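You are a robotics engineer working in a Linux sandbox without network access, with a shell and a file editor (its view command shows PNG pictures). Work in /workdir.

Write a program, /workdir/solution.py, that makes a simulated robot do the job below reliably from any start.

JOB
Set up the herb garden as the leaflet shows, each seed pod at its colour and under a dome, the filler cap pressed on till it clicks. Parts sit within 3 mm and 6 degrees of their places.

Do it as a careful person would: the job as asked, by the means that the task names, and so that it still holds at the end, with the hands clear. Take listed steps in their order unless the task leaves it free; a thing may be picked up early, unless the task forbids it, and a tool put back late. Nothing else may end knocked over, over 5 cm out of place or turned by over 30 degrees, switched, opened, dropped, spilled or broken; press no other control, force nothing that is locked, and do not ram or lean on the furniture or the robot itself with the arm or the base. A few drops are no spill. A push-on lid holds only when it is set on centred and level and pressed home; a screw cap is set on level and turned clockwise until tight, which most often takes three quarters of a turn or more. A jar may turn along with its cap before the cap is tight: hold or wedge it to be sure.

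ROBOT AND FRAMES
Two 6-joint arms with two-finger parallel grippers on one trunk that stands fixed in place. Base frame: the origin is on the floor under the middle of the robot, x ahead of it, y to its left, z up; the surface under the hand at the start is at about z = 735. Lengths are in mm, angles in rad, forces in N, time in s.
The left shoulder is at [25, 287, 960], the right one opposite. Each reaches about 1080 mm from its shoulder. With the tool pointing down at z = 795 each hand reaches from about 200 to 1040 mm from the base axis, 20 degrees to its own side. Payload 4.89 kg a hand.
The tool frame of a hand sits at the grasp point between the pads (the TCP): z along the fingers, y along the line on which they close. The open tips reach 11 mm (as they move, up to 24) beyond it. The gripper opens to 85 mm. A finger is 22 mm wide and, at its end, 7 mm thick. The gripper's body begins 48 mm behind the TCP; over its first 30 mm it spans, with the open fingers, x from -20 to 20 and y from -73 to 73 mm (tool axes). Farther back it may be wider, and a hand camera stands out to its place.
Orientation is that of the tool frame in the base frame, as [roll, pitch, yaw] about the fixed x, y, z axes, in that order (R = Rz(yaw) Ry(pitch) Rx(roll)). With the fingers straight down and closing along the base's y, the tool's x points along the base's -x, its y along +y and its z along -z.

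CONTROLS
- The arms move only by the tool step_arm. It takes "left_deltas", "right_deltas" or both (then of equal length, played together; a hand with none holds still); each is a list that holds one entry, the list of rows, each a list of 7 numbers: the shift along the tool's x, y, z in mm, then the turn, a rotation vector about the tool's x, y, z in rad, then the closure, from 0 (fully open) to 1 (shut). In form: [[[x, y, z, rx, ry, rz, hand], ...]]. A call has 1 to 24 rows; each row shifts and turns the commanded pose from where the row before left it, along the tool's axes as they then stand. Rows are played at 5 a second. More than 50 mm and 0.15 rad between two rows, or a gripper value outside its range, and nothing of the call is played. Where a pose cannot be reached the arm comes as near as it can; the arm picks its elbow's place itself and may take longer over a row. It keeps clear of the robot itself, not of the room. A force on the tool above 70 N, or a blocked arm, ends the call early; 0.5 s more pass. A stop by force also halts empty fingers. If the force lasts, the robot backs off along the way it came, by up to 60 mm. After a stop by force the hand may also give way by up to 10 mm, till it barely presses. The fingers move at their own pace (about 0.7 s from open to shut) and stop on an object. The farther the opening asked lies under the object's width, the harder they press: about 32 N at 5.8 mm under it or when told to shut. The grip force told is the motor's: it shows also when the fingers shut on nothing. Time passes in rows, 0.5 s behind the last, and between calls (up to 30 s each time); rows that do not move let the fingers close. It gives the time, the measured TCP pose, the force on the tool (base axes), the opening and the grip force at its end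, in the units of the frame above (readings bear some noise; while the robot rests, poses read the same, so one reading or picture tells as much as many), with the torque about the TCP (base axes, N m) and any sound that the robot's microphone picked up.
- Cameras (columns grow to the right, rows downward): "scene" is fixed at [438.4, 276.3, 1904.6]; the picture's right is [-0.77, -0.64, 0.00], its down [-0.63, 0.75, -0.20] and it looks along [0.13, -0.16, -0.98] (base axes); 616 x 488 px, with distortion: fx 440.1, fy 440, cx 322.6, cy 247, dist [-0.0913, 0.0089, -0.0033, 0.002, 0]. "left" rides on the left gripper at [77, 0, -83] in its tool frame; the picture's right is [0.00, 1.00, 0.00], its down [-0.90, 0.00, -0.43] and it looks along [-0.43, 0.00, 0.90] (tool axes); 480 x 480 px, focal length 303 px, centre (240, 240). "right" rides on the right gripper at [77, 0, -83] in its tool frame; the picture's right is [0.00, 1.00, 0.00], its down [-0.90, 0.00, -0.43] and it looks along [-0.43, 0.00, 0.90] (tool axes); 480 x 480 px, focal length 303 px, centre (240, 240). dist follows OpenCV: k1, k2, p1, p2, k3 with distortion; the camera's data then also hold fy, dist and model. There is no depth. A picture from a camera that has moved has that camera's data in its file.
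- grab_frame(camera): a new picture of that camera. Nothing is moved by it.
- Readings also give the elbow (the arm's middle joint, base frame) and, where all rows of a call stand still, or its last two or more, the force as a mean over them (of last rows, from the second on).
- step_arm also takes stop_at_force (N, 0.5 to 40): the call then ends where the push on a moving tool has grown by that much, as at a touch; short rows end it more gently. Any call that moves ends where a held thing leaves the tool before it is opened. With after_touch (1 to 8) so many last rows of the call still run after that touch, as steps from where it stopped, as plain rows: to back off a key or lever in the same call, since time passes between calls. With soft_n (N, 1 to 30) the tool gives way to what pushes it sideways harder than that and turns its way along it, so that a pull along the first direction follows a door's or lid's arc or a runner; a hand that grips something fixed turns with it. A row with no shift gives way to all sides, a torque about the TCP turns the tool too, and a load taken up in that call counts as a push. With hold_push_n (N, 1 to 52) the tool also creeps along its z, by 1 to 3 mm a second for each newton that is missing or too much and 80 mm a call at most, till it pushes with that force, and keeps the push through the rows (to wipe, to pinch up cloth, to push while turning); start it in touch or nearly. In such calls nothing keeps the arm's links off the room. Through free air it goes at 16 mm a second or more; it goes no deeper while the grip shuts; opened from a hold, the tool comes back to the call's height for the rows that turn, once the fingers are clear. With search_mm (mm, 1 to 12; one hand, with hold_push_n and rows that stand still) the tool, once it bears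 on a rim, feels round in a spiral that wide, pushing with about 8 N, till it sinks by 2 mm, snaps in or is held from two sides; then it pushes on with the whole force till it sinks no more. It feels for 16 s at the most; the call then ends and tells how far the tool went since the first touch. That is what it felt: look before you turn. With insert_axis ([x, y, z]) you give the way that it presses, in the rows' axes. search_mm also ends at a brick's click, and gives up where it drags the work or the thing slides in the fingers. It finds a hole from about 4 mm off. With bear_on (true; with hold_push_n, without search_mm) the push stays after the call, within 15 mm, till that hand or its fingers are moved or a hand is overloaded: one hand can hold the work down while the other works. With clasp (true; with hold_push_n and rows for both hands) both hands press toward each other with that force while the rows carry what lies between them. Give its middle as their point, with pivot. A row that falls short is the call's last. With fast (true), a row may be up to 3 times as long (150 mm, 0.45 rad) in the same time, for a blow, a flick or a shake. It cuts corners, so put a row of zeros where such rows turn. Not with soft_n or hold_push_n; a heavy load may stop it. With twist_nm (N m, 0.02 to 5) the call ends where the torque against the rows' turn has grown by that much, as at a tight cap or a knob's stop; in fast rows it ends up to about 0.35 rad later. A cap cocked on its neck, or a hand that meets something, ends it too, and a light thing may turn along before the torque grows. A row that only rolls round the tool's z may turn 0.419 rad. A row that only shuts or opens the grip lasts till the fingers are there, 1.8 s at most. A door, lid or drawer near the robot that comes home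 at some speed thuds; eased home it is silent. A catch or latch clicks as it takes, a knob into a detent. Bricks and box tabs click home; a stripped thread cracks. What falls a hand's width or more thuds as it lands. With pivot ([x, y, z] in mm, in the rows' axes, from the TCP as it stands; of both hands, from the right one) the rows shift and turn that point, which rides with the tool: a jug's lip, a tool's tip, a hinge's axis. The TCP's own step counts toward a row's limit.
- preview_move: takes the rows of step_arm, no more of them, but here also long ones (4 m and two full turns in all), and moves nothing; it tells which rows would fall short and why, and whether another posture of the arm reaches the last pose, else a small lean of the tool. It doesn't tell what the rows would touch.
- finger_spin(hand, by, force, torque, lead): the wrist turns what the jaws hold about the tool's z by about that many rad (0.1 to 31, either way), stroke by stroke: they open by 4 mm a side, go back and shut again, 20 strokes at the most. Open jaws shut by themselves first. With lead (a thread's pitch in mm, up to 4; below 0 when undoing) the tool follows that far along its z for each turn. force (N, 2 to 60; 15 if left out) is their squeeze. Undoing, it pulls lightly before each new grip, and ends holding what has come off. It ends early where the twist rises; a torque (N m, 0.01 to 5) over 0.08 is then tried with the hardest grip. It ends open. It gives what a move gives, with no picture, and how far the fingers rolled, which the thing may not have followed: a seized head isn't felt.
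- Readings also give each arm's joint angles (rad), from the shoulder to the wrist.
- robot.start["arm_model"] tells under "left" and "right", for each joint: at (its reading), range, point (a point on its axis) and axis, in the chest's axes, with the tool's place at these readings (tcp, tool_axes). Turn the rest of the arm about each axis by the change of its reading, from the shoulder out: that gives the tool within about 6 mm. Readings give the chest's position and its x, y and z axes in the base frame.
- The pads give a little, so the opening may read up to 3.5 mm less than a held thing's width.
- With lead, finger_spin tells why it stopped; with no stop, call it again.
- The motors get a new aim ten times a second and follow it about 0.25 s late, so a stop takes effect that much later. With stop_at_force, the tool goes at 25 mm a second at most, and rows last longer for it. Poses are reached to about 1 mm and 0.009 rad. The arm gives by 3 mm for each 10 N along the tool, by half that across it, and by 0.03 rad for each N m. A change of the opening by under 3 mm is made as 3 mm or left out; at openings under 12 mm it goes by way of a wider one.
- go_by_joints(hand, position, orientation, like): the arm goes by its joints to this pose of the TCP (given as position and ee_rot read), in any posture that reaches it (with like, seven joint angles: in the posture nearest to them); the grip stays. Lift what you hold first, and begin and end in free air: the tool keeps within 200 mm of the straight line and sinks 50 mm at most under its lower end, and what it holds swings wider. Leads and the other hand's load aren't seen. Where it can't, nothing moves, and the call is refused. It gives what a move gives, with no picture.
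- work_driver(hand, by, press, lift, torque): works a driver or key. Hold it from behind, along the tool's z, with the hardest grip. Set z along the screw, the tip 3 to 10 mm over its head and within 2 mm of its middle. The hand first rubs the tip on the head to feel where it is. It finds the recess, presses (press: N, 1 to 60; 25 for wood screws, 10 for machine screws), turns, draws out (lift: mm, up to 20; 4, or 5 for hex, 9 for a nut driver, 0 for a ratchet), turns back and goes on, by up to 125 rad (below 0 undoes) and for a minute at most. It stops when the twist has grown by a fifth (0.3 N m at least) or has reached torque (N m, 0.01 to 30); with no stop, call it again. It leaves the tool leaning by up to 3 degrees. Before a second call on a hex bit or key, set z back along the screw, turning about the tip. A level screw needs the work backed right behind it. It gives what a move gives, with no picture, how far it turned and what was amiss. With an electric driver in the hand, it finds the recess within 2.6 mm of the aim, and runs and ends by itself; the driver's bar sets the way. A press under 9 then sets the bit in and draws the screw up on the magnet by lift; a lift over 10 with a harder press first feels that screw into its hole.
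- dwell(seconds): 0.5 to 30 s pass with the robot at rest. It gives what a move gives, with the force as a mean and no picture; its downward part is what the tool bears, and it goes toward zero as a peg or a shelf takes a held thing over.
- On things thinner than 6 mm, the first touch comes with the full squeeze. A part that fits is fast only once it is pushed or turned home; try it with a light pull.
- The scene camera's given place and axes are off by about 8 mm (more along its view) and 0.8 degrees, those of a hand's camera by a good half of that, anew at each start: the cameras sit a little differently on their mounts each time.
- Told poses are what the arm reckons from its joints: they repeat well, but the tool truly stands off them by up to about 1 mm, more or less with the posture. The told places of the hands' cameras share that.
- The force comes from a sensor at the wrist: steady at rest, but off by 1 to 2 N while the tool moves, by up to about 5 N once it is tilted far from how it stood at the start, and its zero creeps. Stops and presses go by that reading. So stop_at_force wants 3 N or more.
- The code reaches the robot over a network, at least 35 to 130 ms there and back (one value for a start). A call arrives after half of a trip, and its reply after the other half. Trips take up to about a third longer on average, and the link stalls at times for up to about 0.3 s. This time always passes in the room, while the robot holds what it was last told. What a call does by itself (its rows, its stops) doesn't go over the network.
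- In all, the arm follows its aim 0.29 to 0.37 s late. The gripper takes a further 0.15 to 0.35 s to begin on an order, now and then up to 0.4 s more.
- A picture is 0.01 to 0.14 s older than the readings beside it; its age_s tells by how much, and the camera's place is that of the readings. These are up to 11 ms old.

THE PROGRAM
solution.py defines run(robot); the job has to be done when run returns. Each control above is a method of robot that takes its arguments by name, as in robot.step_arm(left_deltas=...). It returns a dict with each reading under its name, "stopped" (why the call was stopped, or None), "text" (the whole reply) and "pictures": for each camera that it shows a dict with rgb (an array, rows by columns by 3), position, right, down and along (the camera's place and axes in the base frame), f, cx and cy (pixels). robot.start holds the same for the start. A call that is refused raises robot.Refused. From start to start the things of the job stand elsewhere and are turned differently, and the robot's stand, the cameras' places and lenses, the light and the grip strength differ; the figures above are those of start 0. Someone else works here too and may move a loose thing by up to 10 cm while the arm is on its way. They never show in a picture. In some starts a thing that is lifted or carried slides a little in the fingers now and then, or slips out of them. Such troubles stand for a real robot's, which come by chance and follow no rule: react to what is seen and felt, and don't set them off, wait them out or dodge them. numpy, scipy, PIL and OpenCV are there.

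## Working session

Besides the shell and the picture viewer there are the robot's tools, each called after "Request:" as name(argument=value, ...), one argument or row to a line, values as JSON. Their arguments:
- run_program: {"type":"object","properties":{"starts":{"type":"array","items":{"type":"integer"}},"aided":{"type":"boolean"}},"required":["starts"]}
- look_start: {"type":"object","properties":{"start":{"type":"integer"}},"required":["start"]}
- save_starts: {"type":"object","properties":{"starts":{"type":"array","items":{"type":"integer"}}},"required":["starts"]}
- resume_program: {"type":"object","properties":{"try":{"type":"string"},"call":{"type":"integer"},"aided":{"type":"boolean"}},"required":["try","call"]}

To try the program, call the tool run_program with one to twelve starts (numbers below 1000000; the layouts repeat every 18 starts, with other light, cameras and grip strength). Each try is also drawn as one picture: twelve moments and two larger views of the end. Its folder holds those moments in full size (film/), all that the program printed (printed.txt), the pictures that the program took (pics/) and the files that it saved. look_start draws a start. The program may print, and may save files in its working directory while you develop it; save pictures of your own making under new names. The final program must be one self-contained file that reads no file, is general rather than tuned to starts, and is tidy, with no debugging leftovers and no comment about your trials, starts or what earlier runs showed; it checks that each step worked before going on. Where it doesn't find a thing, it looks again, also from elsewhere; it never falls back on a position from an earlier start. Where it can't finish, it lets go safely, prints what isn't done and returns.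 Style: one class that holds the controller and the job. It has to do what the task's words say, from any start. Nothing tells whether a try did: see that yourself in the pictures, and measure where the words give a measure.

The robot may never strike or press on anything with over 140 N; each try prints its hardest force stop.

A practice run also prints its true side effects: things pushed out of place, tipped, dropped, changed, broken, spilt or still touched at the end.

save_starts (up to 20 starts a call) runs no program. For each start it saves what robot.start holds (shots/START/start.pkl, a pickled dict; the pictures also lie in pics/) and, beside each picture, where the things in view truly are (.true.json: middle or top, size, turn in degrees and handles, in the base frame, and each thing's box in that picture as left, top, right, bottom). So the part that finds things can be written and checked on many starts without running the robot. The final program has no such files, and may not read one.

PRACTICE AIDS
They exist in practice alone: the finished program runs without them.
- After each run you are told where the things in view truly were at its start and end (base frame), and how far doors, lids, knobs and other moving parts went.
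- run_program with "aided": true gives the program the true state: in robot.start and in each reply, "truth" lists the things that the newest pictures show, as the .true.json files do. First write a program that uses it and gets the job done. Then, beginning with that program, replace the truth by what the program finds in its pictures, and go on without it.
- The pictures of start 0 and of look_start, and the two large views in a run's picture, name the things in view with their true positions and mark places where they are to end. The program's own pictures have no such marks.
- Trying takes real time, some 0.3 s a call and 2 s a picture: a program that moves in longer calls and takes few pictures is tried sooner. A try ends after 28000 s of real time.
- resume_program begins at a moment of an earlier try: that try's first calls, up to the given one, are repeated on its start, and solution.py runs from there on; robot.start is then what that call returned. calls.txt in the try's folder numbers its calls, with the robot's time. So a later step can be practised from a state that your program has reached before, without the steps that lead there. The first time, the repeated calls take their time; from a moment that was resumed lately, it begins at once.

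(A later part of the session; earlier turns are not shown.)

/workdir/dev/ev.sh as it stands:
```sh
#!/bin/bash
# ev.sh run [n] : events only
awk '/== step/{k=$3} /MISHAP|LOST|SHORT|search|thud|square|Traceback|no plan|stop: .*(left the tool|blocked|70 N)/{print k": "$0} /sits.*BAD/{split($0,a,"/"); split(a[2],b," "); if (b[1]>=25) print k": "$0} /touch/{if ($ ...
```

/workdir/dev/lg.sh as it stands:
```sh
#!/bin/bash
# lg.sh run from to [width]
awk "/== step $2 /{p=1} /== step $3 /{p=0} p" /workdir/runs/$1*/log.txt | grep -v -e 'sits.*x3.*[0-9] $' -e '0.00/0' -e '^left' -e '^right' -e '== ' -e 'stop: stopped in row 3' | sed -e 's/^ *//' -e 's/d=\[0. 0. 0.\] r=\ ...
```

Request:
run_program(
  starts=[12,13,14,15,16,17],
  aided=true,
)

```text
start 12: the program ran to its end; ended at 1016 s after 467 calls; force stops 0; side effects: none; picture: runs/014_start12/film.png
truly, at the start (base frame, mm): herb garden tank middle [722.0, 37.0, 773.0], turned -91.0 degrees; water pump middle [596.0, 329.0, 761.0], turned -86.0 degrees; planting deck middle [779.0, 355.0, 751.0], turned -88.0 degrees; net pot middle [659.0, 457.0, 765.0], turned -88.0 degrees; basil seed pod middle [670.0, -318.0, 769.0], turned -90.0 degrees; sprouting dome middle [608.0, -159.0, 757.0], turned -90.0 degrees; net pot middle [660.0, 404.0, 765.0], turned -88.0 degrees; chives seed pod middle [670.0, -159.0, 769.0], turned -90.0 degrees; sprouting dome middle [572.0, -212.0, 757.0], turned -90.0 degrees; net pot middle [662.0, 350.0, 765.0], turned -89.0 degrees; dill seed pod middle [670.0, -265.0, 769.0], turned -90.0 degrees; sprouting dome middle [608.0, -265.0, 757.0], turned -90.0 degrees; net pot middle [664.0, 298.0, 765.0], turned -88.0 degrees; mint seed pod middle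 [670.0, -371.0, 769.0], turned -90.0 degrees; sprouting dome middle [572.0, -318.0, 757.0], turned -90.0 degrees; net pot middle [631.0, 238.0, 765.0], turned 176.0 degrees
truly, at the end (base frame, mm): herb garden tank middle [722.0, 37.0, 773.0], turned -91.0 degrees; planting deck middle [709.0, 37.0, 817.0], turned -91.0 degrees; net pot middle [698.0, 85.0, 797.0], turned 151.0 degrees; basil seed pod middle [698.0, 133.0, 805.0], turned -29.0 degrees; sprouting dome middle [698.0, 37.0, 829.0], turned -165.0 degrees; net pot middle [696.0, -59.0, 797.0], turned 180.0 degrees; chives seed pod middle [697.0, 85.0, 805.0], turned -31.0 degrees; sprouting dome middle [698.0, 132.0, 829.0], turned -14.0 degrees; net pot middle [698.0, 132.0, 797.0], turned 141.0 degrees; dill seed pod middle [697.0, 38.0, 805.0], turned -45.0 degrees; sprouting dome middle [695.0, -59.0, 829.0], turned -30.0 degrees; net pot middle [698.0, 37.0, 797.0], turned -46.0 degrees; mint seed pod middle [697.0, -11.0, 805.0], turned -32.0 degrees; sprouting dome middle [697.0, 84.0, 829.0], turned -15.0 degrees; net pot middle [697.0, -11.0, 797.0], turned 119.0 degrees; chilli seed pod middle [695.0, -59.0, 805.0], turned -29.0 degrees
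The herb garden is set up.

start 13: the program ran to its end; ended at 867 s after 429 calls; force stops 0; side effects: none; picture: runs/014_start13/film.png
truly, at the start (base frame, mm): herb garden tank middle [589.0, 36.0, 773.0], turned -92.0 degrees; water pump middle [527.0, 377.0, 761.0], turned -36.0 degrees; planting deck middle [718.0, 335.0, 751.0], turned -91.0 degrees; net pot middle [604.0, 443.0, 765.0], turned -91.0 degrees; basil seed pod middle [570.0, -324.0, 769.0], turned -87.0 degrees; sprouting dome middle [500.0, -168.0, 757.0], turned -87.0 degrees; net pot middle [602.0, 390.0, 765.0], turned -91.0 degrees; chives seed pod middle [562.0, -166.0, 769.0], turned -87.0 degrees; sprouting dome middle [467.0, -223.0, 757.0], turned -87.0 degrees; net pot middle [601.0, 337.0, 765.0], turned -91.0 degrees; dill seed pod middle [567.0, -271.0, 769.0], turned -87.0 degrees; sprouting dome middle [505.0, -274.0, 757.0], turned -87.0 degrees; net pot middle [600.0, 285.0, 765.0], turned -91.0 degrees; mint seed pod middle [572.0, -377.0, 769.0], turned -87.0 degrees; sprouting dome middle [472.0, -328.0, 757.0], turned -87.0 degrees; net pot middle [599.0, 232.0, 765.0], turned -91.0 degrees
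truly, at the end (base frame, mm): herb garden tank middle [589.0, 36.0, 773.0], turned -92.0 degrees; planting deck middle [576.0, 37.0, 817.0], turned -92.0 degrees; net pot middle [560.0, -60.0, 797.0], turned 175.0 degrees; basil seed pod middle [567.0, 133.0, 805.0], turned -27.0 degrees; sprouting dome middle [566.0, 84.0, 829.0], turned -29.0 degrees; net pot middle [563.0, -11.0, 797.0], turned 147.0 degrees; chives seed pod middle [566.0, 85.0, 805.0], turned -28.0 degrees; sprouting dome middle [563.0, -11.0, 829.0], turned -47.0 degrees; net pot middle [567.0, 132.0, 797.0], turned -140.0 degrees; dill seed pod middle [564.0, 38.0, 805.0], turned -43.0 degrees; sprouting dome middle [567.0, 132.0, 829.0], turned -16.0 degrees; net pot middle [564.0, 37.0, 797.0], turned -168.0 degrees; mint seed pod middle [561.0, -11.0, 805.0], turned -30.0 degrees; sprouting dome middle [560.0, -60.0, 829.0], turned -13.0 degrees; net pot middle [566.0, 85.0, 797.0], turned -139.0 degrees; chilli seed pod middle [560.0, -59.0, 805.0], turned -29.0 degrees
The herb garden is set up.

start 14: the program ran to its end; ended at 944 s after 444 calls; force stops 0; side effects: none; picture: runs/014_start14/film.png
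truly, at the start (base frame, mm): herb garden tank middle [461.0, 91.0, 773.0], turned -94.0 degrees; water pump middle [367.0, 429.0, 761.0], turned -116.0 degrees; planting deck middle [558.0, 389.0, 751.0], turned -94.0 degrees; net pot middle [449.0, 503.0, 765.0], turned -94.0 degrees; basil seed pod middle [415.0, -286.0, 769.0], turned -90.0 degrees; sprouting dome middle [353.0, -127.0, 757.0], turned -90.0 degrees; net pot middle [445.0, 450.0, 765.0], turned -94.0 degrees; chives seed pod middle [446.0, -123.0, 769.0], turned -83.0 degrees; sprouting dome middle [317.0, -180.0, 757.0], turned -90.0 degrees; net pot middle [441.0, 397.0, 765.0], turned -94.0 degrees; dill seed pod middle [415.0, -233.0, 769.0], turned -90.0 degrees; sprouting dome middle [353.0, -233.0, 757.0], turned -90.0 degrees; net pot middle [437.0, 345.0, 765.0], turned -94.0 degrees; mint seed pod middle [414.0, -338.0, 769.0], turned -90.0 degrees; sprouting dome middle [317.0, -285.0, 757.0], turned -90.0 degrees; net pot middle [433.0, 292.0, 765.0], turned -94.0 degrees
truly, at the end (base frame, mm): herb garden tank middle [461.0, 91.0, 773.0], turned -94.0 degrees; planting deck middle [447.0, 91.0, 817.0], turned -94.0 degrees; net pot middle [441.0, 188.0, 797.0], turned 156.0 degrees; basil seed pod middle [441.0, 187.0, 805.0], turned -34.0 degrees; sprouting dome middle [435.0, 90.0, 829.0], turned -63.0 degrees; net pot middle [435.0, 91.0, 797.0], turned -172.0 degrees; chives seed pod middle [439.0, 140.0, 805.0], turned -56.0 degrees; sprouting dome middle [431.0, 42.0, 829.0], turned -32.0 degrees; net pot middle [438.0, 139.0, 797.0], turned 142.0 degrees; dill seed pod middle [435.0, 91.0, 805.0], turned -49.0 degrees; sprouting dome middle [438.0, 139.0, 829.0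], turned -18.0 degrees; net pot middle [431.0, 43.0, 797.0], turned 156.0 degrees; mint seed pod middle [431.0, 43.0, 805.0], turned -34.0 degrees; sprouting dome middle [441.0, 189.0, 829.0], turned -19.0 degrees; net pot middle [429.0, -5.0, 797.0], turned -174.0 degrees; chilli seed pod middle [430.0, -5.0, 805.0], turned -49.0 degrees
The herb garden is set up.

start 15: the program ran to its end; ended at 397 s after 134 calls; force stops 0; side effects: none; picture: runs/014_start15/film.png
truly, at the start (base frame, mm): herb garden tank middle [435.0, -63.0, 773.0], turned -81.0 degrees; water pump middle [303.0, 237.0, 761.0], turned -77.0 degrees; planting deck middle [536.0, 263.0, 751.0], turned -89.0 degrees; net pot middle [369.0, 380.0, 765.0], turned -168.0 degrees; basil seed pod middle [413.0, -418.0, 769.0], turned -91.0 degrees; sprouting dome middle [353.0, -259.0, 757.0], turned -91.0 degrees; net pot middle [419.0, 314.0, 765.0], turned -89.0 degrees; chives seed pod middle [415.0, -260.0, 769.0], turned -91.0 degrees; sprouting dome middle [317.0, -311.0, 757.0], turned -91.0 degrees; net pot middle [357.0, 243.0, 765.0], turned 4.0 degrees; dill seed pod middle [414.0, -366.0, 769.0], turned -91.0 degrees; sprouting dome middle [352.0, -365.0, 757.0], turned -91.0 degrees; net pot middle [420.0, 208.0, 765.0], turned -89.0 degrees; mint seed pod middle [413.0, -471.0, 769.0], turned -91.0 degrees; sprouting dome middle [315.0, -417.0, 757.0], turned -91.0 degrees; net pot middle [421.0, 155.0, 765.0], turned -89.0 degrees
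truly, at the end (base frame, mm): herb garden tank middle [435.0, -63.0, 773.0], turned -81.0 degrees; water pump middle [453.0, -61.0, 766.0], turned 99.0 degrees; planting deck middle [536.0, 263.0, 751.0], turned -89.0 degrees; net pot middle [369.0, 380.0, 765.0], turned -168.0 degrees; basil seed pod middle [413.0, -418.0, 769.0], turned -91.0 degrees; sprouting dome middle [353.0, -259.0, 757.0], turned -91.0 degrees; net pot middle [419.0, 314.0, 765.0], turned -89.0 degrees; chives seed pod middle [415.0, -260.0, 769.0], turned -91.0 degrees; sprouting dome middle [317.0, -311.0, 757.0], turned -91.0 degrees; net pot middle [357.0, 243.0, 765.0], turned 4.0 degrees; dill seed pod middle [414.0, -366.0, 769.0], turned -91.0 degrees; sprouting dome middle [352.0, -365.0, 757.0], turned -91.0 degrees; net pot middle [420.0, 208.0, 765.0], turned -89.0 degrees; mint seed pod middle [413.0, -471.0, 769.0], turned -91.0 degrees; sprouting dome middle [315.0, -417.0, 757.0], turned -91.0 degrees; net pot middle [421.0, 155.0, 765.0], turned -89.0 degrees
Stopped: there is no way to bring the deck to its place. Not done: deck, filler cap, net pot, net pot, net pot, net pot, net pot, seed pod, seed pod, seed pod, seed pod, seed pod, dome, dome, dome, dome, dome, lamp post, lamp hood

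start 16: the program ran to its end; ended at 921 s after 438 calls; force stops 0; side effects: none; picture: runs/014_start16/film.png
truly, at the start (base frame, mm): herb garden tank middle [415.0, 91.0, 773.0], turned 101.0 degrees; water pump middle [383.0, 414.0, 761.0], turned 13.0 degrees; planting deck middle [554.0, 425.0, 751.0], turned -82.0 degrees; net pot middle [424.0, 513.0, 765.0], turned -82.0 degrees; basil seed pod middle [428.0, -277.0, 769.0], turned -90.0 degrees; sprouting dome middle [365.0, -119.0, 757.0], turned -90.0 degrees; net pot middle [322.0, 414.0, 765.0], turned 138.0 degrees; chives seed pod middle [427.0, -119.0, 769.0], turned -90.0 degrees; sprouting dome middle [330.0, -172.0, 757.0], turned -90.0 degrees; net pot middle [362.0, 503.0, 765.0], turned 134.0 degrees; dill seed pod middle [428.0, -224.0, 769.0], turned -90.0 degrees; sprouting dome middle [366.0, -225.0, 757.0], turned -90.0 degrees; net pot middle [446.0, 356.0, 765.0], turned -82.0 degrees; mint seed pod middle [460.0, -319.0, 769.0], turned -36.0 degrees; sprouting dome middle [330.0, -278.0, 757.0], turned -90.0 degrees; net pot middle [453.0, 304.0, 765.0], turned -82.0 degrees
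truly, at the end (base frame, mm): herb garden tank middle [415.0, 91.0, 773.0], turned 101.0 degrees; planting deck middle [429.0, 93.0, 817.0], turned 101.0 degrees; net pot middle [449.0, 47.0, 797.0], turned -158.0 degrees; basil seed pod middle [460.0, 0.0, 805.0], turned -16.0 degrees; sprouting dome middle [460.0, 0.0, 829.0], turned -35.0 degrees; net pot middle [423.0, 189.0, 797.0], turned -1.0 degrees; chives seed pod middle [451.0, 47.0, 805.0], turned -64.0 degrees; sprouting dome middle [441.0, 95.0, 829.0], turned -110.0 degrees; net pot middle [441.0, 95.0, 797.0], turned 102.0 degrees; dill seed pod middle [441.0, 95.0, 805.0], turned -32.0 degrees; sprouting dome middle [449.0, 46.0, 829.0], turned -17.0 degrees; net pot middle [432.0, 143.0, 797.0], turned -101.0 degrees; mint seed pod middle [431.0, 144.0, 805.0], turned 35.0 degrees; sprouting dome middle [432.0, 143.0, 829.0], turned -4.0 degrees; net pot middle [459.0, 0.0, 797.0], turned -145.0 degrees; chilli seed pod middle [422.0, 189.0, 805.0], turned -36.0 degrees
The herb garden is set up.

start 17: the program ran to its end; ended at 1011 s after 462 calls; force stops 0; side effects: garden lamp on the floor; picture: runs/014_start17/film.png
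truly, at the start (base frame, mm): herb garden tank middle [715.0, 25.0, 773.0], turned -88.0 degrees; water pump middle [546.0, 406.0, 761.0], turned 77.0 degrees; planting deck middle [774.0, 366.0, 751.0], turned -90.0 degrees; net pot middle [656.0, 471.0, 765.0], turned -90.0 degrees; basil seed pod middle [633.0, -324.0, 769.0], turned 102.0 degrees; sprouting dome middle [607.0, -167.0, 757.0], turned -90.0 degrees; net pot middle [657.0, 418.0, 765.0], turned -90.0 degrees; chives seed pod middle [669.0, -167.0, 769.0], turned -90.0 degrees; sprouting dome middle [571.0, -219.0, 757.0], turned -90.0 degrees; net pot middle [657.0, 365.0, 765.0], turned -90.0 degrees; dill seed pod middle [669.0, -272.0, 769.0], turned -90.0 degrees; sprouting dome middle [607.0, -272.0, 757.0], turned -90.0 degrees; net pot middle [657.0, 313.0, 765.0], turned -90.0 degrees; mint seed pod middle [758.0, -424.0, 765.0], turned 81.0 degrees; sprouting dome middle [571.0, -325.0, 757.0], turned -90.0 degrees; net pot middle [563.0, 254.0, 765.0], turned -74.0 degrees
truly, at the end (base frame, mm): herb garden tank middle [715.0, 25.0, 773.0], turned -88.0 degrees; planting deck middle [700.0, 24.0, 817.0], turned -88.0 degrees; net pot middle [686.0, 119.0, 797.0], turned 154.0 degrees; basil seed pod middle [685.0, 120.0, 805.0], turned 162.0 degrees; sprouting dome middle [689.0, 24.0, 829.0], turned -73.0 degrees; net pot middle [689.0, 24.0, 797.0], turned -163.0 degrees; chives seed pod middle [687.0, 71.0, 805.0], turned -28.0 degrees; sprouting dome middle [687.0, 70.0, 829.0], turned -12.0 degrees; net pot middle [687.0, 71.0, 797.0], turned 153.0 degrees; dill seed pod middle [689.0, 24.0, 805.0], turned -43.0 degrees; sprouting dome middle [692.0, -73.0, 829.0], turned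 -11.0 degrees; net pot middle [690.0, -25.0, 797.0], turned -145.0 degrees; mint seed pod middle [690.0, -25.0, 805.0], turned 161.0 degrees; sprouting dome middle [685.0, 118.0, 829.0], turned -11.0 degrees; net pot middle [692.0, -73.0, 797.0], turned -144.0 degrees; chilli seed pod middle [691.0, -73.0, 805.0], turned -35.0 degrees
Stopped: there is no way to bring the lamp hood to its place. Not done: lamp hood
```

```bash
cd /workdir/dev; sed -i 's/if (b\[1\]>=25) print/if (b[1]>=50 \&\& !(k>13 \&\& \/seed pod\/)) print/' ev.sh; for s in 12 13 14 15 16 17; do echo "# $s"; ./ev.sh 014_start$s 14; done; grep -e "found lamp" -e "not found" ../runs/014_start1{5,7}/log.txt | head
```

```text
# 12
1: LOST lamp post (550.0,139.0,742.0 y0.0 t90.0)
1: touch 6.6
1: touch 6.2
1: search [-0.5 0. 1.9] : it sank and bears ag [-1.7, 0.3, -5.2]
2: LOST filler cap (544.3,317.8,740.1 y-0.3 t0.0)
2: MISHAP the fingers did not get hold of the filler cap
2: touch 9.4
18: touch 54.1
18: touch 53.4
18: search [-3.3 2.8 2.2] : it sank and bears ag [1.3, -0.9, 0.0]
19: square 0.6376579852483624
# 13
13: LOST dome (505.8,-273.8,739.5 y1.3 t0.0)
13: MISHAP the dome is not where it was
19: square 0.14960413456339441
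# 14
0: LOST pump (590.0,0.0,735.0 y135.0 t0.0)
18: touch 7.9
19: square 0.9320737879209734
# 15
0: no plan
0: LOST pump (349.0,354.6,755.4 y-89.1 t92.6)
0: MISHAP there is no way to bring the pump to its place
1: no plan
1: LOST deck (536.3,263.1,738.9 y-89.1 t0.0)
1: MISHAP there is no way to bring the deck to its place
1: no plan
1: LOST deck (536.3,263.1,738.9 y-89.1 t0.0)
1: MISHAP there is no way to bring the deck to its place
1: no plan
1: LOST deck (536.2,263.2,738.9 y-89.1 t0.0)
1: MISHAP there is no way to bring the deck to its place
1: no plan
1: LOST deck (536.2,263.0,738.9 y-89.1 t0.0)
# 16
0: LOST net pot (570.0,180.0,735.0 y-90.0 t0.0)
19: square -0.6692126546757172
# 17
0: touch 9.8
0: search [ 0.8 -0.9 1.8] : it sank and bears ag [-1.4, 0.6, -8.2]
1: touch 7.9
1: touch 6.9
1: search [-0.2 0.4 1.8] : it sank and bears ag [-1.8, -0.4, -5.3]
7: LOST net pot (566.8,254.2,739.2 y0.3 t0.0)
7: MISHAP the net pot is not where it was
19: no plan
19: MISHAP there is no way to bring the lamp hood to its place
19: no plan
19: MISHAP there is no way to bring the lamp hood to its place
19: no plan
19: MISHAP there is no way to bring the lamp hood to its place
19: no plan
../runs/014_start15/log.txt:   found lamp hood (584.2,-367.9,739.7 y-90.8 t0.0) 0.76
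../runs/014_start15/log.txt:   found lamp post (346.4,311.1,775.6 y31.5 t89.7) 0.58
../runs/014_start17/log.txt:   found lamp hood (839.4,-272.4,739.8 y-89.9 t0.0) 0.78
../runs/014_start17/log.txt:   found lamp post (566.3,459.6,739.2 y89.7 t0.0) 0.51
```

View /workdir/runs/014_start17/film.png

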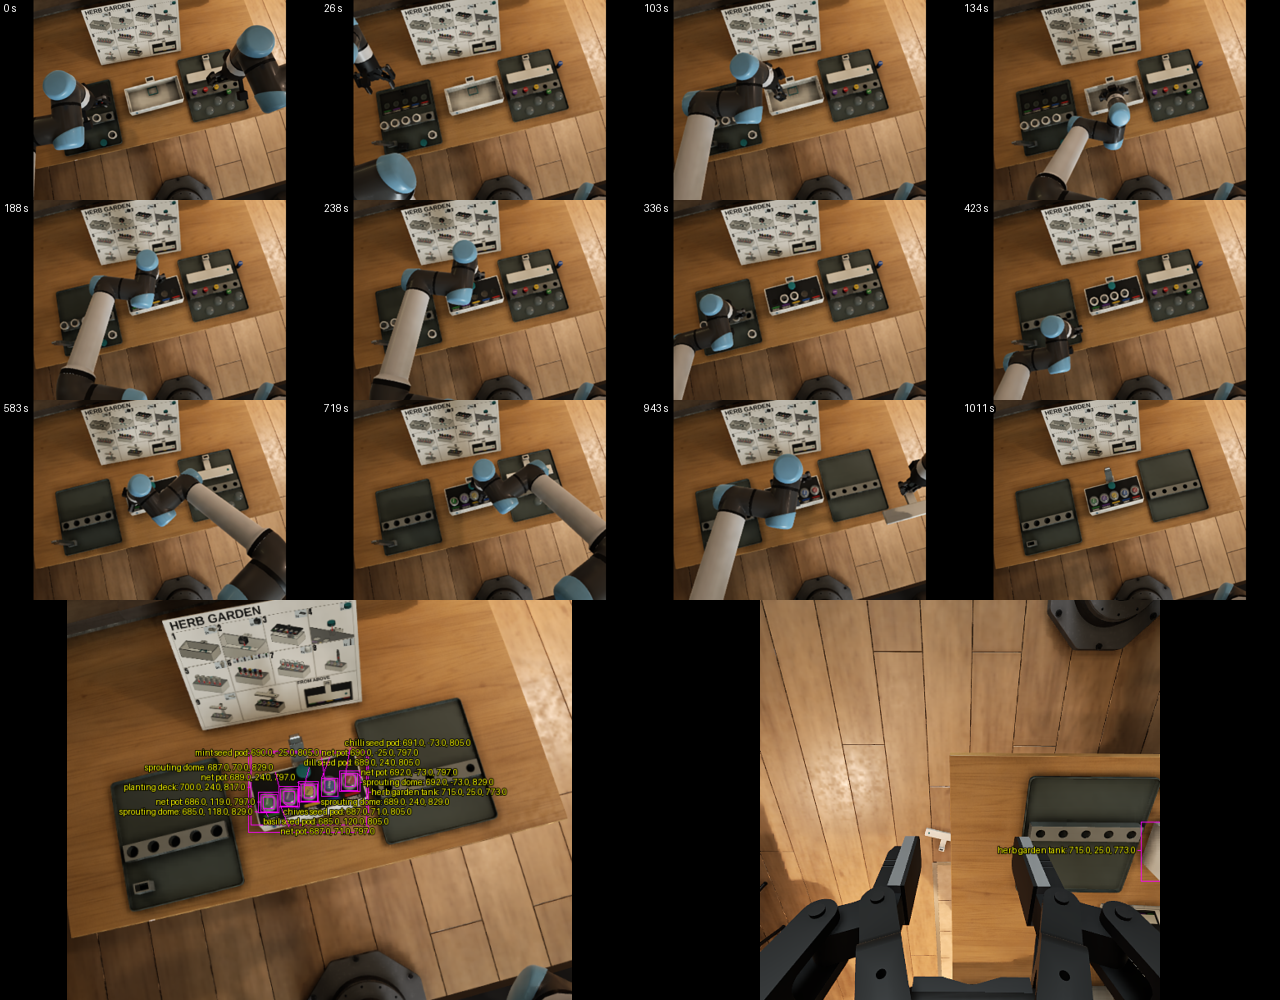

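```bash
cd /workdir/dev; ./lg.sh 014_start17 19 99 200 | head -80; wc -l src/*
```

```text
plan lamp hood(839.4,-272.4,739.8 y-89.9 t0.0) right c4 (3,1) w33 o49/49 lean 0/0
register v133 0.68/3413 d=[0.1 0.1 1.3] yaw 0.07
sits#145 seed pod 9 v133x3 0.56/99 d=[ 0.1 -0.1 0. ] y0.0 t0.0 BAD
sits#146 seed pod 10 v133x3 0.65/110 d=[0.5 0.7 0. ] y0.0 t0.0 BAD
sits#147 seed pod 11 v133x3 0.54/124 d=[-1. -0.5 0. ] y0.0 t0.0 BAD
plan lamp hood(839.4,-272.4,739.8 y-89.9 t0.0) right c4 (3,1) w33 o49/49 lean 0/0
confirm#155 lamp hood v134 0.80/265 d=[ 0.1 0.3 -0. ] r=[0. 0. 0.]
grip True 32.9 26.4 [-0.8 0.7 1.2]
hold 0.13 gain 0.20 moved 15.7 d=[-7.3 0. 3.4] r=[ 0. -7.8 -0.1]
held#156 lamp hood v135 0.32/92 
hold 0.12 gain 0.20 moved 20.6 d=[-13.3 -0. -6.3] r=[-0. -8.1 0.1]
held#157 lamp hood v136 0.32/108 
no plan
register v139 0.72/3370 d=[-0.2 -0. -0.8] yaw -0.07
sits#167 seed pod 9 v139x3 0.69/98 d=[-0. -0.2 -0. ] y0.0 t0.0 BAD
sits#168 seed pod 10 v139x3 0.58/84 d=[0.5 0.3 0. ] y-0.0 t0.0 BAD
sits#169 seed pod 11 v139x3 0.65/88 d=[-0.8 -0.8 0. ] y0.0 t0.0 BAD
no plan
MISHAP there is no way to bring the lamp hood to its place
no plan
register v142 0.73/3371 d=[ 0.1 0. -0.2] yaw 0.00
sits#186 seed pod 9 v142x3 0.69/98 d=[ 0.1 -0.3 0. ] y0.0 t0.0 BAD
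sits#187 seed pod 10 v142x3 0.57/85 d=[0.5 0.7 0. ] y0.0 t0.0 BAD
sits#188 seed pod 11 v142x3 0.67/88 d=[-1.1 -0.5 0. ] y0.0 t0.0 BAD
no plan
MISHAP there is no way to bring the lamp hood to its place
no plan
register v145 0.73/3368 d=[0. 0.1 0.2] yaw -0.01
sits#205 seed pod 9 v145x3 0.71/98 d=[-0. -0.3 0. ] y0.0 t0.0 BAD
sits#206 seed pod 10 v145x3 0.59/85 d=[0.6 0.5 0. ] y0.0 t0.0 BAD
sits#207 seed pod 11 v145x3 0.67/88 d=[-1. -0.7 0. ] y-0.0 t0.0 BAD
no plan
MISHAP there is no way to bring the lamp hood to its place
no plan
register v148 0.73/3363 d=[-0. 0. 0.1] yaw -0.01
sits#224 seed pod 9 v148x3 0.69/98 d=[ 0. -0.4 0. ] y0.0 t0.0 BAD
sits#225 seed pod 10 v148x3 0.58/85 d=[0.6 0.5 0. ] y-0.0 t0.0 BAD
sits#226 seed pod 11 v148x3 0.64/88 d=[-1. -0.7 0. ] y-0.0 t0.0 BAD
no plan
MISHAP there is no way to bring the lamp hood to its place
no plan
register v151 0.72/3381 d=[ 0.1 -0.1 -0.2] yaw -0.00
sits#243 seed pod 9 v151x3 0.69/98 d=[ 0. -0.2 0. ] y0.0 t0.0 BAD
sits#244 seed pod 10 v151x3 0.60/87 d=[0.4 0.5 0. ] y-0.0 t0.0 BAD
sits#245 seed pod 11 v151x3 0.65/88 d=[-0.6 -0.9 0. ] y-0.0 t0.0 BAD
no plan
MISHAP there is no way to bring the lamp hood to its place
no plan
register v154 0.73/3369 d=[0. 0. 0.1] yaw 0.01
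sits#262 seed pod 9 v154x3 0.71/98 d=[-0.1 -0.3 0. ] y-0.0 t0.0 BAD
sits#263 seed pod 10 v154x3 0.60/85 d=[0.5 0.5 0. ] y0.0 t0.0 BAD
sits#264 seed pod 11 v154x3 0.67/88 d=[-0.9 -0.7 0. ] y-0.0 t0.0 BAD
no plan
MISHAP there is no way to bring the lamp hood to its place
heard 459 thud, thud, thud
END calls 462 real=1482 cpu=124
   34 src/00_head.py
  203 src/10_geometry.py
  129 src/20_robot.py
  111 src/25_kit.py
  318 src/30_vision.py
   78 src/35_calib.py
  115 src/40_move.py
  240 src/50_see.py
  143 src/60_plan.py
  243 src/70_handle.py
 1614 total
```

```bash
cd /workdir/dev; cat src/70_handle*
```

```text
    # ------------------------------------------------------------ handling

    def confirm(self, thing, view):
        """Updates where a thing is from a close view; tells whether it is still about where it was."""
        kind, others, near = thing.kind, self.opaque(thing), np.arange(-8, 8.1, 0.8)
        pose = fit(kind, likeliest(kind, [thing.pose], grid(near, near, [0]), [view], 0.008), [view], others, SLIDING,
                   (3, 2, 1.5))
        there = match(kind, pose, [view], others)[0] > 0.75 * kind.proof
        note_fit(self, 'confirm', thing, pose, view)  #D
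        if there:
            thing.pose = pose
        return there

    def check_hold(self, thing, view):
        """Updates how a held thing sits in the hand, if it looks different; gives how far it has moved."""
        looks, others = thing.looks, self.opaque(thing)
        before = view.tool @ thing.in_hand
        now = slid(looks, before, view, others)
        score = match(looks, now, [view], others)[0]
        gain = score - match(looks, before, [view], others)[0]
        moved = norm(apply(now, looks.points) - apply(before, looks.points), axis=1).max()
        note_hold(self, thing, before, now, gain, moved, view)  #D
        changed = gain > np.clip(0.4 * score, 0.12, 0.2) and moved > 1.5 or looks.large and gain > 0 and moved < 3
        thing.pose = now if changed else before
        thing.in_hand = inv(view.tool) @ thing.pose
        note_fit(self, 'held', thing, thing.pose, view)  #D
        return moved * changed

    def let_go(self, hand, stop):
        """Opens the fingers as far as there is room and takes them clear."""
        self.held = None
        self.set_fingers(hand, stop.opening)
        self.move(hand, frame(stop.away) @ self.aim[hand], stride=15)

    def pick_up(self, move):
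        hand, thing, grasp = move.hand, move.thing, move.grasp
        name, planned = thing.kind.name, thing.pose
        self.take_turn(hand)
        self.opening[hand] = move.pick.opening
        self.travel(hand, frame(move.pick.away) @ thing.pose @ grasp.pose)
        if not self.confirm(thing, self.snap(hand)) or spacing(planned, thing.pose) > 4:
            self.lose(thing)
            raise Mishap(f'the {name} is not where it was')
        tool = thing.pose @ grasp.pose
        arrived = self.move(hand, frame(0.8 * move.pick.away) @ tool, tool, stride=5, stop_at_force=5)
        if arrived:
            self.set_fingers(hand, grasp.width - thing.kind.squeeze)
        log('   grip', arrived, self.width(hand), self.reading[hand + '_grasp_force'], self.force(hand))  #D
        if not (arrived and self.gripping(hand) and self.width(hand) < grasp.width + 2.5):
            self.let_go(hand, move.pick)
            self.lose(thing)
            raise Mishap(f'the fingers did not get hold of the {name}')
        view = self.snap(hand)
        thing.in_hand = frame(apply(inv(view.tool), tool[:3, 3]) * (1, 0, 1)) @ inv(grasp.pose)
        thing.pose = view.tool @ thing.in_hand
        # One close view places a small part less well than the grasp does, so only later changes of its looks count.
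        thing.looks = thing.kind if thing.kind.large else as_seen(thing.kind, thing.pose, view, self.opaque(thing))
        self.check_hold(thing, view)  #D
        self.held, thing.misses = move, 0
        tool = frame(move.aside) @ self.aim[hand]
        self.move(hand, tool, raised(tool, 30), stride=10)

    def lower(self, hand, level, entry):
        """Lowers a held thing by touch; gives how far above a level the tool stopped, infinite if it met nothing.

        A part that has to go entry mm into its seat is pushed on for as long as that helps.
        If it stays on the rim, it is moved round in a small spiral.
        """
        short, searched = np.inf, False
        for force in (4, 8, 8, 8, 8, 8, 8):
            start = self.aim[hand]
            if self.move(hand, raised(start, level - 16 - start[2, 3]), stride=2.5, stop_at_force=force):
                return np.inf
            gained, short = short - (self.aim[hand][2, 3] - level), self.aim[hand][2, 3] - level
            log('   touch', round(short, 1), (self.aim[hand] - start)[:2, 3].round(1), self.force(hand), self.width(hand), self.reading[hand + '_grasp_force'])  #D
            if short < 2.5 or not entry or gained < 1.5 and (searched or short < entry / 2):
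                break
            if gained < 1.5:
                self.play(hand, np.zeros((3, 6)), hold_push_n=10, search_mm=4, insert_axis=(-start[2, :3]).tolist())
                log('   search', self.force(hand), (self.reading['stopped'] or '')[28:50], self.reading.get(f'the {hand} tool went since the first touch'))  #D
                self.aim[hand], self.inspected = self.measured(hand), None
                short, searched = np.inf, True
        return short

    def set_down(self, move):
        """Brings the held thing to its seat or to a free spot, aiming by the camera and lowering by touch."""
        hand, thing, step = move.hand, move.thing, move.step
        name, entry, goal = thing.kind.name, thing.kind.entry if step else 4, move.goal
        spin = inv(self.seat(step)) @ goal if step else None
        self.take_turn(hand)
        self.travel(hand, raised(goal @ inv(thing.in_hand), entry + 16))
        for _ in range(3):
            view = self.snap(hand)
            if self.check_hold(thing, view) > 12:
                return
            if step and not self.register([view], 0):
                raise Mishap('the tank is not where it was')
            goal = self.seat(step) @ spin if step else goal
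            tool = goal @ inv(thing.pose) @ self.aim[hand]
            log('   aim', (goal[:3, 3] - thing.pose[:3, 3]) @ tool[:3, :3], self.width(hand))  #D
            aimed = norm((goal - thing.pose)[:2, 3]) < 0.7
            self.move(hand, raised(tool, entry + 7), stride=10)
            if aimed or not step:
                break
        self.heard, level = '', tool[2, 3] + CAP_STROKE * (thing.kind is CAP)
        if self.lower(hand, level, entry if step else 0) > (thing.kind.drop if step else 8):
            thing.misses += 1
            self.move(hand, raised(tool, entry + 20), stride=5)
            raise Mishap(f'the {name} did not go down into its place')
        if step and thing.kind is HOOD:
            self.square_up(hand, step.base)
        self.let_go(hand, move.place)
        thing.pose, thing.misses = goal, 0
        if step:
            self.finish(hand, step, thing)
            if not self.sits(step, [self.snap(hand)]):
                self.inspected = None
        else:
            self.lose(thing)

    def square_up(self, hand, post):
        """Turns the held hood square to the tank; the post under it has some play in its socket."""
        angle = np.radians(yaw_of(inv(self.held.thing.pose) @ self.tank.pose))
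        log('   square', np.degrees(angle))  #D
        self.move(hand, nudged(self.aim[hand], np.r_[0, 0, 0, angle * UP], self.held.thing.pose[:3, 3]))
        post.part.pose = self.seat(post)

    def finish(self, hand, step, thing):
        """Counts a step as done with this part; the cap has to click first."""
        thing.pose = self.seat(step)
        if thing.kind is CAP and 'snap' not in self.heard:
            self.press_home(hand, thing)
            if 'snap' not in self.heard:
                thing.misses += 1
                self.lose(thing)
                raise Mishap('the filler cap did not click')
        step.part = thing

    def press_home(self, hand, cap):
        """Presses the cap with the shut fingertips, a little harder each time, till it clicks."""
        tool = min((tool_down(apply(cap.pose, UP * (CAP.size[2] + CAP_STROKE + tip_reach(0))), yaw) for yaw in ALL_ROUND),
                   key=lambda tool: strain(hand, tool))
        self.take_turn(hand)
        self.set_fingers(hand, 0)
        self.travel(hand, raised(tool, 25))
        note_fit(self, 'cap', cap, fit(CAP, raised(cap.pose, CAP_STROKE), [view := self.snap(hand)], self.opaque(cap), ANY_WAY[:, 2:3]), view)  #D
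        for depth in np.arange(0, 32, 2.5):
            if 'snap' in self.heard or self.force(hand)[2] > 55 or not self.move(hand, raised(tool, -depth), stride=3):
                break
            log('   press', depth, round(self.measured(hand)[2, 3] - tool[2, 3], 1), self.force(hand), self.heard)  #D
        self.move(hand, raised(tool, 55), stride=10)
        self.set_fingers(hand, WIDE_OPEN)

    # ------------------------------------------------------------ the job

    def check_work(self, hand):
        """Inspects the garden; a part that is amiss counts as loose again, unless it is fast or under others."""
        latest = [step.kind for step in self.steps if step.part][-1:]
        uppermost = [step for step in self.steps if step.kind in (*latest, DOME) and step.kind is not CAP]
        doubtful = self.inspect(hand, THREE_SIDES, uppermost)
        amiss = doubtful and self.inspect(hand, np.add(ALL_SIDES, (15, 0)), doubtful)
        for step in amiss:
            self.lose(step.part)
            step.part.misses, step.part = 2, None
        if amiss:
            raise Mishap(f'the {amiss[0].kind.name} does not sit right')

    def advance(self, step):
        """Does the next thing that a step needs."""
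        if self.tank.last_seen is None:
            return self.survey()
        if not self.held:
            for thing in self.missing():
                needed = thing.kind is TANK or thing.kind is step.kind and (step.kind is POD or not self.parts_for(step))
                if needed or thing.sought_at is not step.kind:
                    thing.sought_at = step.kind
                    return self.look_for(thing, step.tries)
            for thing in self.parts_for(step):
                if thing.misses < 2 and self.in_place(step, thing.pose):
                    self.inspected = None
                    return self.finish('left', step, thing)
        move = self.next_move(step)
        note_move(move)  #D
        hand = move.hand if move.cost < np.inf else 'left'
        if self.inspected != (hand, step.kind):
            self.check_work(hand)
            self.inspected = (hand, step.kind)
        elif move.cost == np.inf:
            for thing in () if self.held else self.parts_for(step):
                self.lose(thing)
            raise Mishap(f'there is no way to bring the {step.kind.name} to its place')
        else:
            if not self.held:
                self.pick_up(move)
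            self.set_down(move)

    def work(self):
        """Takes the steps in their order, then checks the last; gives what stopped the work, if anything did."""
        while True:
            step = next((step for step in self.steps if not step.part), None)
            counted = step or self.steps[-1]
            checkpoint(self, counted)  #D
            counted.tries += 1
            try:
                if not step:
                    return self.check_work('right')
                self.advance(step)
            except Mishap as mishap:
                log('   MISHAP', mishap)  #D
                if counted.tries > PATIENCE:
                    return mishap
                if self.held:
                    self.inspected = None
            if counted.tries > 2 * PATIENCE:
                return Mishap(f'the {counted.kind.name} took too many tries')

    def withdraw(self):
        """Puts down whatever is still held, on a free spot if it can, and takes both hands away."""
        with suppress(Mishap):
            move = self.held and self.plan_parking(self.held.thing)
            if move and move.cost < np.inf:
                self.set_down(move)
        with suppress(Mishap):
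            if self.held:
                hand, tool = self.held.hand, self.aim[self.held.hand]
                self.move(hand, raised(tool, self.table - tool[2, 3]), stride=5, stop_at_force=4)
                self.let_go(hand, Record(opening=self.held.pick.opening, away=120 * UP))
        for hand in HANDS:
            with suppress(Mishap):
                self.stand_aside(hand)

    def run(self):
        resume(self)  #D
        trouble = self.work()
        self.withdraw()
        if trouble:
            print(f'Stopped: {trouble}. Not done:', ', '.join(step.kind.name for step in self.steps if not step.part))
        else:
            print('The herb garden is set up.')


def run(robot):
    Gardener(robot).run()
```

```bash
cd /workdir/dev; cat src/60_plan*
```

```text
    # ------------------------------------------------------------ planning

    def room(self, *without, also=()):
        """Everything that a hand has to keep clear of, as solids and as points on edges."""
        furniture = np.vstack([BEAM, self.leaflet])
        solids, points = [furniture, placed(TABLE_TOP, frame(UP * self.table))], [np.zeros((0, 3))]
        for thing in (*self.located(*without), *also):
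            wobbly = thing in self.loose(POST) and tilt_of(thing.pose) < 20
            solids.append(placed(grown(thing.kind.solids, 3 * wobbly), thing.pose))
            points.append(apply(thing.pose, thing.kind.points))
        return Record(solids=np.vstack(solids), points=np.vstack(points), furniture=furniture)

    def way_out(self, thing, *without):
        """The least step aside after which a thing can be lifted past the others, or None if it is covered."""
        own, points = placed(thing.kind.solids, thing.pose), apply(thing.pose, thing.kind.points)
        others = [other for other in self.located(thing, *without) if other in self.loose()]
        solids = np.vstack([NOTHING, *(placed(other.kind.solids, other.pose) for other in others)])
        edges = np.vstack([points[:0], *(apply(other.pose, other.kind.points) for other in others)])
        edges = edges[((edges > points.min(0) - 15) & (edges < points.max(0) + 15))[:, :2].all(1)]
        everything = self.room(thing, *without).solids

        def overlap(shift):
            return -min(distances(solids, points + shift, 0).min(), distances(own, edges - shift, 0).min(initial=0))

        for step in [np.zeros(3)] + [np.r_[size * way, 3] for size in (6, 12) for way in CIRCLE[::3]]:
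            if step.any() and distances(everything, points + step, 0).min() < 0:
                continue
            if all(overlap(step + lift * UP) <= (0 if step.any() else 1.5) for lift in range(4, 80, 4)):
                return step
        return None

    def plan(self, thing, start, goal, *without):
        """The roomiest way to carry a thing from start to goal in one grasp; its cost is infinite if there is none."""
        kind, best, known = thing.kind, Record(cost=np.inf), {}
        aside = self.way_out(thing, *without) if start is thing.pose else np.zeros(3)
        if aside is None:
            return best
        rooms = [self.room(thing, *without, also=[Record(kind=kind, pose=pose)]) for pose in (start, goal)]
        tops = [apply(pose, kind.points)[:, 2].max() for pose in (start, goal)]

        def stop(hand, tool, width, end):
            """At one end of the way: the cost, how far to open, and the shift that takes the open fingers clear."""
            key = (hand, width, end, np.round(tool + 1e-4, 2).astype(np.float32).tobytes())
            if key not in known:
                away = unit(UP - tool[2, 1] * tool[:3, 1]) * max(tops[end] - tool[2, 3] + 55, 60)
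                missed = any(norm((pose - tool)[:2, 3]) < 60 and norm((pose - tool)[:3, :3]) < 0.4
                             for pose in self.out_of_reach[hand])
                cost, opening = strain(hand, tool) + 200 * missed, None
                if cost < np.inf:
                    crowd, opening = min((crowding(hand, tool, width + slack, rooms[end]), width + slack)
                                         for slack in (5, 9, 16))
                    free = crowd < np.inf and all(crowding(hand, frame(share * away) @ tool, opening, rooms[end]) < np.inf
                                                  for share in (0.15, 0.35, 0.6, 1))
                    cost += crowd if free else np.inf
                known[key] = Record(cost=cost, opening=opening, away=away)
            return known[key]

        goals = np.array([goal @ turn('z', yaw) for yaw in range(0, 360, kind.period or 15)])
        nearer = min(HANDS, key=lambda hand: norm(self.trays[hand].last_seen - start[:3, 3]))
        options = [(grasp.cost + 25 * (hand != nearer), hand, grasp) for hand in HANDS for grasp in kind.grasps]
        if self.held and start is self.held.thing.pose:
            options = [(0, self.held.hand, Record(pose=inv(thing.in_hand), width=self.held.grasp.width))]
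        bounds = [cost + strain(hand, start @ grasp.pose) + leaning(min(goals @ grasp.pose, key=lambda tool: tool[2, 2]))
                  for cost, hand, grasp in options]
        for index in np.argsort(bounds):
            cost, hand, grasp = options[index]
            if bounds[index] + 3 >= best.cost:
                break
            pick = stop(hand, start @ grasp.pose, grasp.width, 0)
            for end in goals if cost + pick.cost < best.cost else ():
                place = stop(hand, end @ grasp.pose, grasp.width, 1)
                if cost + pick.cost + place.cost < best.cost:
                    best = Record(cost=cost + pick.cost + place.cost, thing=thing, hand=hand, grasp=grasp,
                                  pick=pick, place=place, aside=aside, goal=end, step=None)
        return best

    def free_spots(self, thing):
        """For each way in which a thing can rest, the best place on the table to put it down for a while."""
        kind, room = thing.kind, self.room(thing)
        behind = self.leaflet[:, :2] + np.outer((-1, 1), self.leaflet[:, 3] * self.leaflet[:, [7, 10]]).reshape(-1, 2)
        hull = ConvexHull(np.vstack([room.points[::5, :2], behind]))
        spots = grid(np.arange(330, 900, 20), np.arange(-600, 600, 20), [self.table])
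        solids = room.solids[room.solids[:, 2] > self.table]
        for rest in kind.lying + [frame()] * (kind is not POST):
            for yaw in range(0, 360 if tilt_of(rest) > 1 else kind.period or 1, 45):
                pose = turn('z', yaw) @ rest
                corners = apply(pose, kind.middle + kind.size * grid((-0.5, 0.5), (-0.5, 0.5), (-0.5, -0.2, 0.2, 0.5)))
                points = (spots[:, None] + corners).reshape(-1, 3)
                on_table = (points[:, :2] @ hull.equations[:, :2].T + hull.equations[:, 2]).max(1) < 0
                space = (distances(solids, points, 70) * on_table).reshape(len(spots), -1).min(1)
                best = np.argmax(space - 0.05 * norm(spots - thing.pose[:3, 3], axis=1))
                if space[best] > 12:
                    yield frame(spots[best]) @ pose

    def plan_parking(self, thing, *without):
        """The best move of a thing to a free spot, with the cost of its move from there to its seat added."""
        seat = self.seat(next(step for step in self.steps if step.kind is thing.kind and not step.part))
        best = Record(cost=np.inf)
        for spot in self.free_spots(thing):
            move = self.plan(thing, thing.pose, spot, *without)
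            if move.cost + EXTRA_MOVE < best.cost:
                onward = self.plan(thing, spot, seat, *without).cost
                move.cost += EXTRA_MOVE + (min(onward, 1000) if self.held else onward)
                best = min(best, move, key=cost_of)
        return best

    def parts_for(self, step):
        """The loose parts that would do for a step: for a seed pod, the one with the colour of its strip."""
        parts = [thing for thing in self.loose(step.kind) if thing.pose is not None]
        if step.kind is POD and parts:
            waiting = [other for other in self.steps if other.kind is POD and not other.part]
            likeness = np.array([[other.hue @ pod.hue for pod in parts] for other in waiting])
            parts = [parts[pod] for row, pod in zip(*linear_sum_assignment(-likeness)) if waiting[row] is step]
        return parts

    def next_move(self, step):
        """A move that does the step, or else one that prepares it: to get a better grasp or to make room."""
        seat, best = self.seat(step), Record(cost=np.inf)
        parts = sorted(self.parts_for(step), key=lambda thing: tilt_of(thing.pose))
        if self.held:
            thing = self.held.thing
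            if thing in parts and thing.misses < 2:
                best = self.plan(thing, thing.pose, seat)
                best.step = step
            return best if best.cost < np.inf else self.plan_parking(thing)
        for thing in parts:
            if best.cost > ROOMY / 2:
                best = min(best, self.plan(thing, thing.pose, seat), key=cost_of)
        best.step = step
        for thing in parts if best.cost > ROOMY else ():
            best = min(best, self.plan_parking(thing), key=cost_of)
            for other in self.located(thing):
                if other in self.loose() and distances(placed(other.kind.solids, other.pose),
                                                       apply(thing.pose, thing.kind.points), 80).min() < 80:
                    eased = self.plan(thing, thing.pose, seat, other).cost
                    if min(eased, best.cost) == np.inf:
                        eased = self.plan_parking(thing, other).cost
                    if eased + EXTRA_MOVE < best.cost:
                        move = self.plan_parking(other)
                        move.cost += eased - EXTRA_MOVE
                        best = min(best, move, key=cost_of)
        return best
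```

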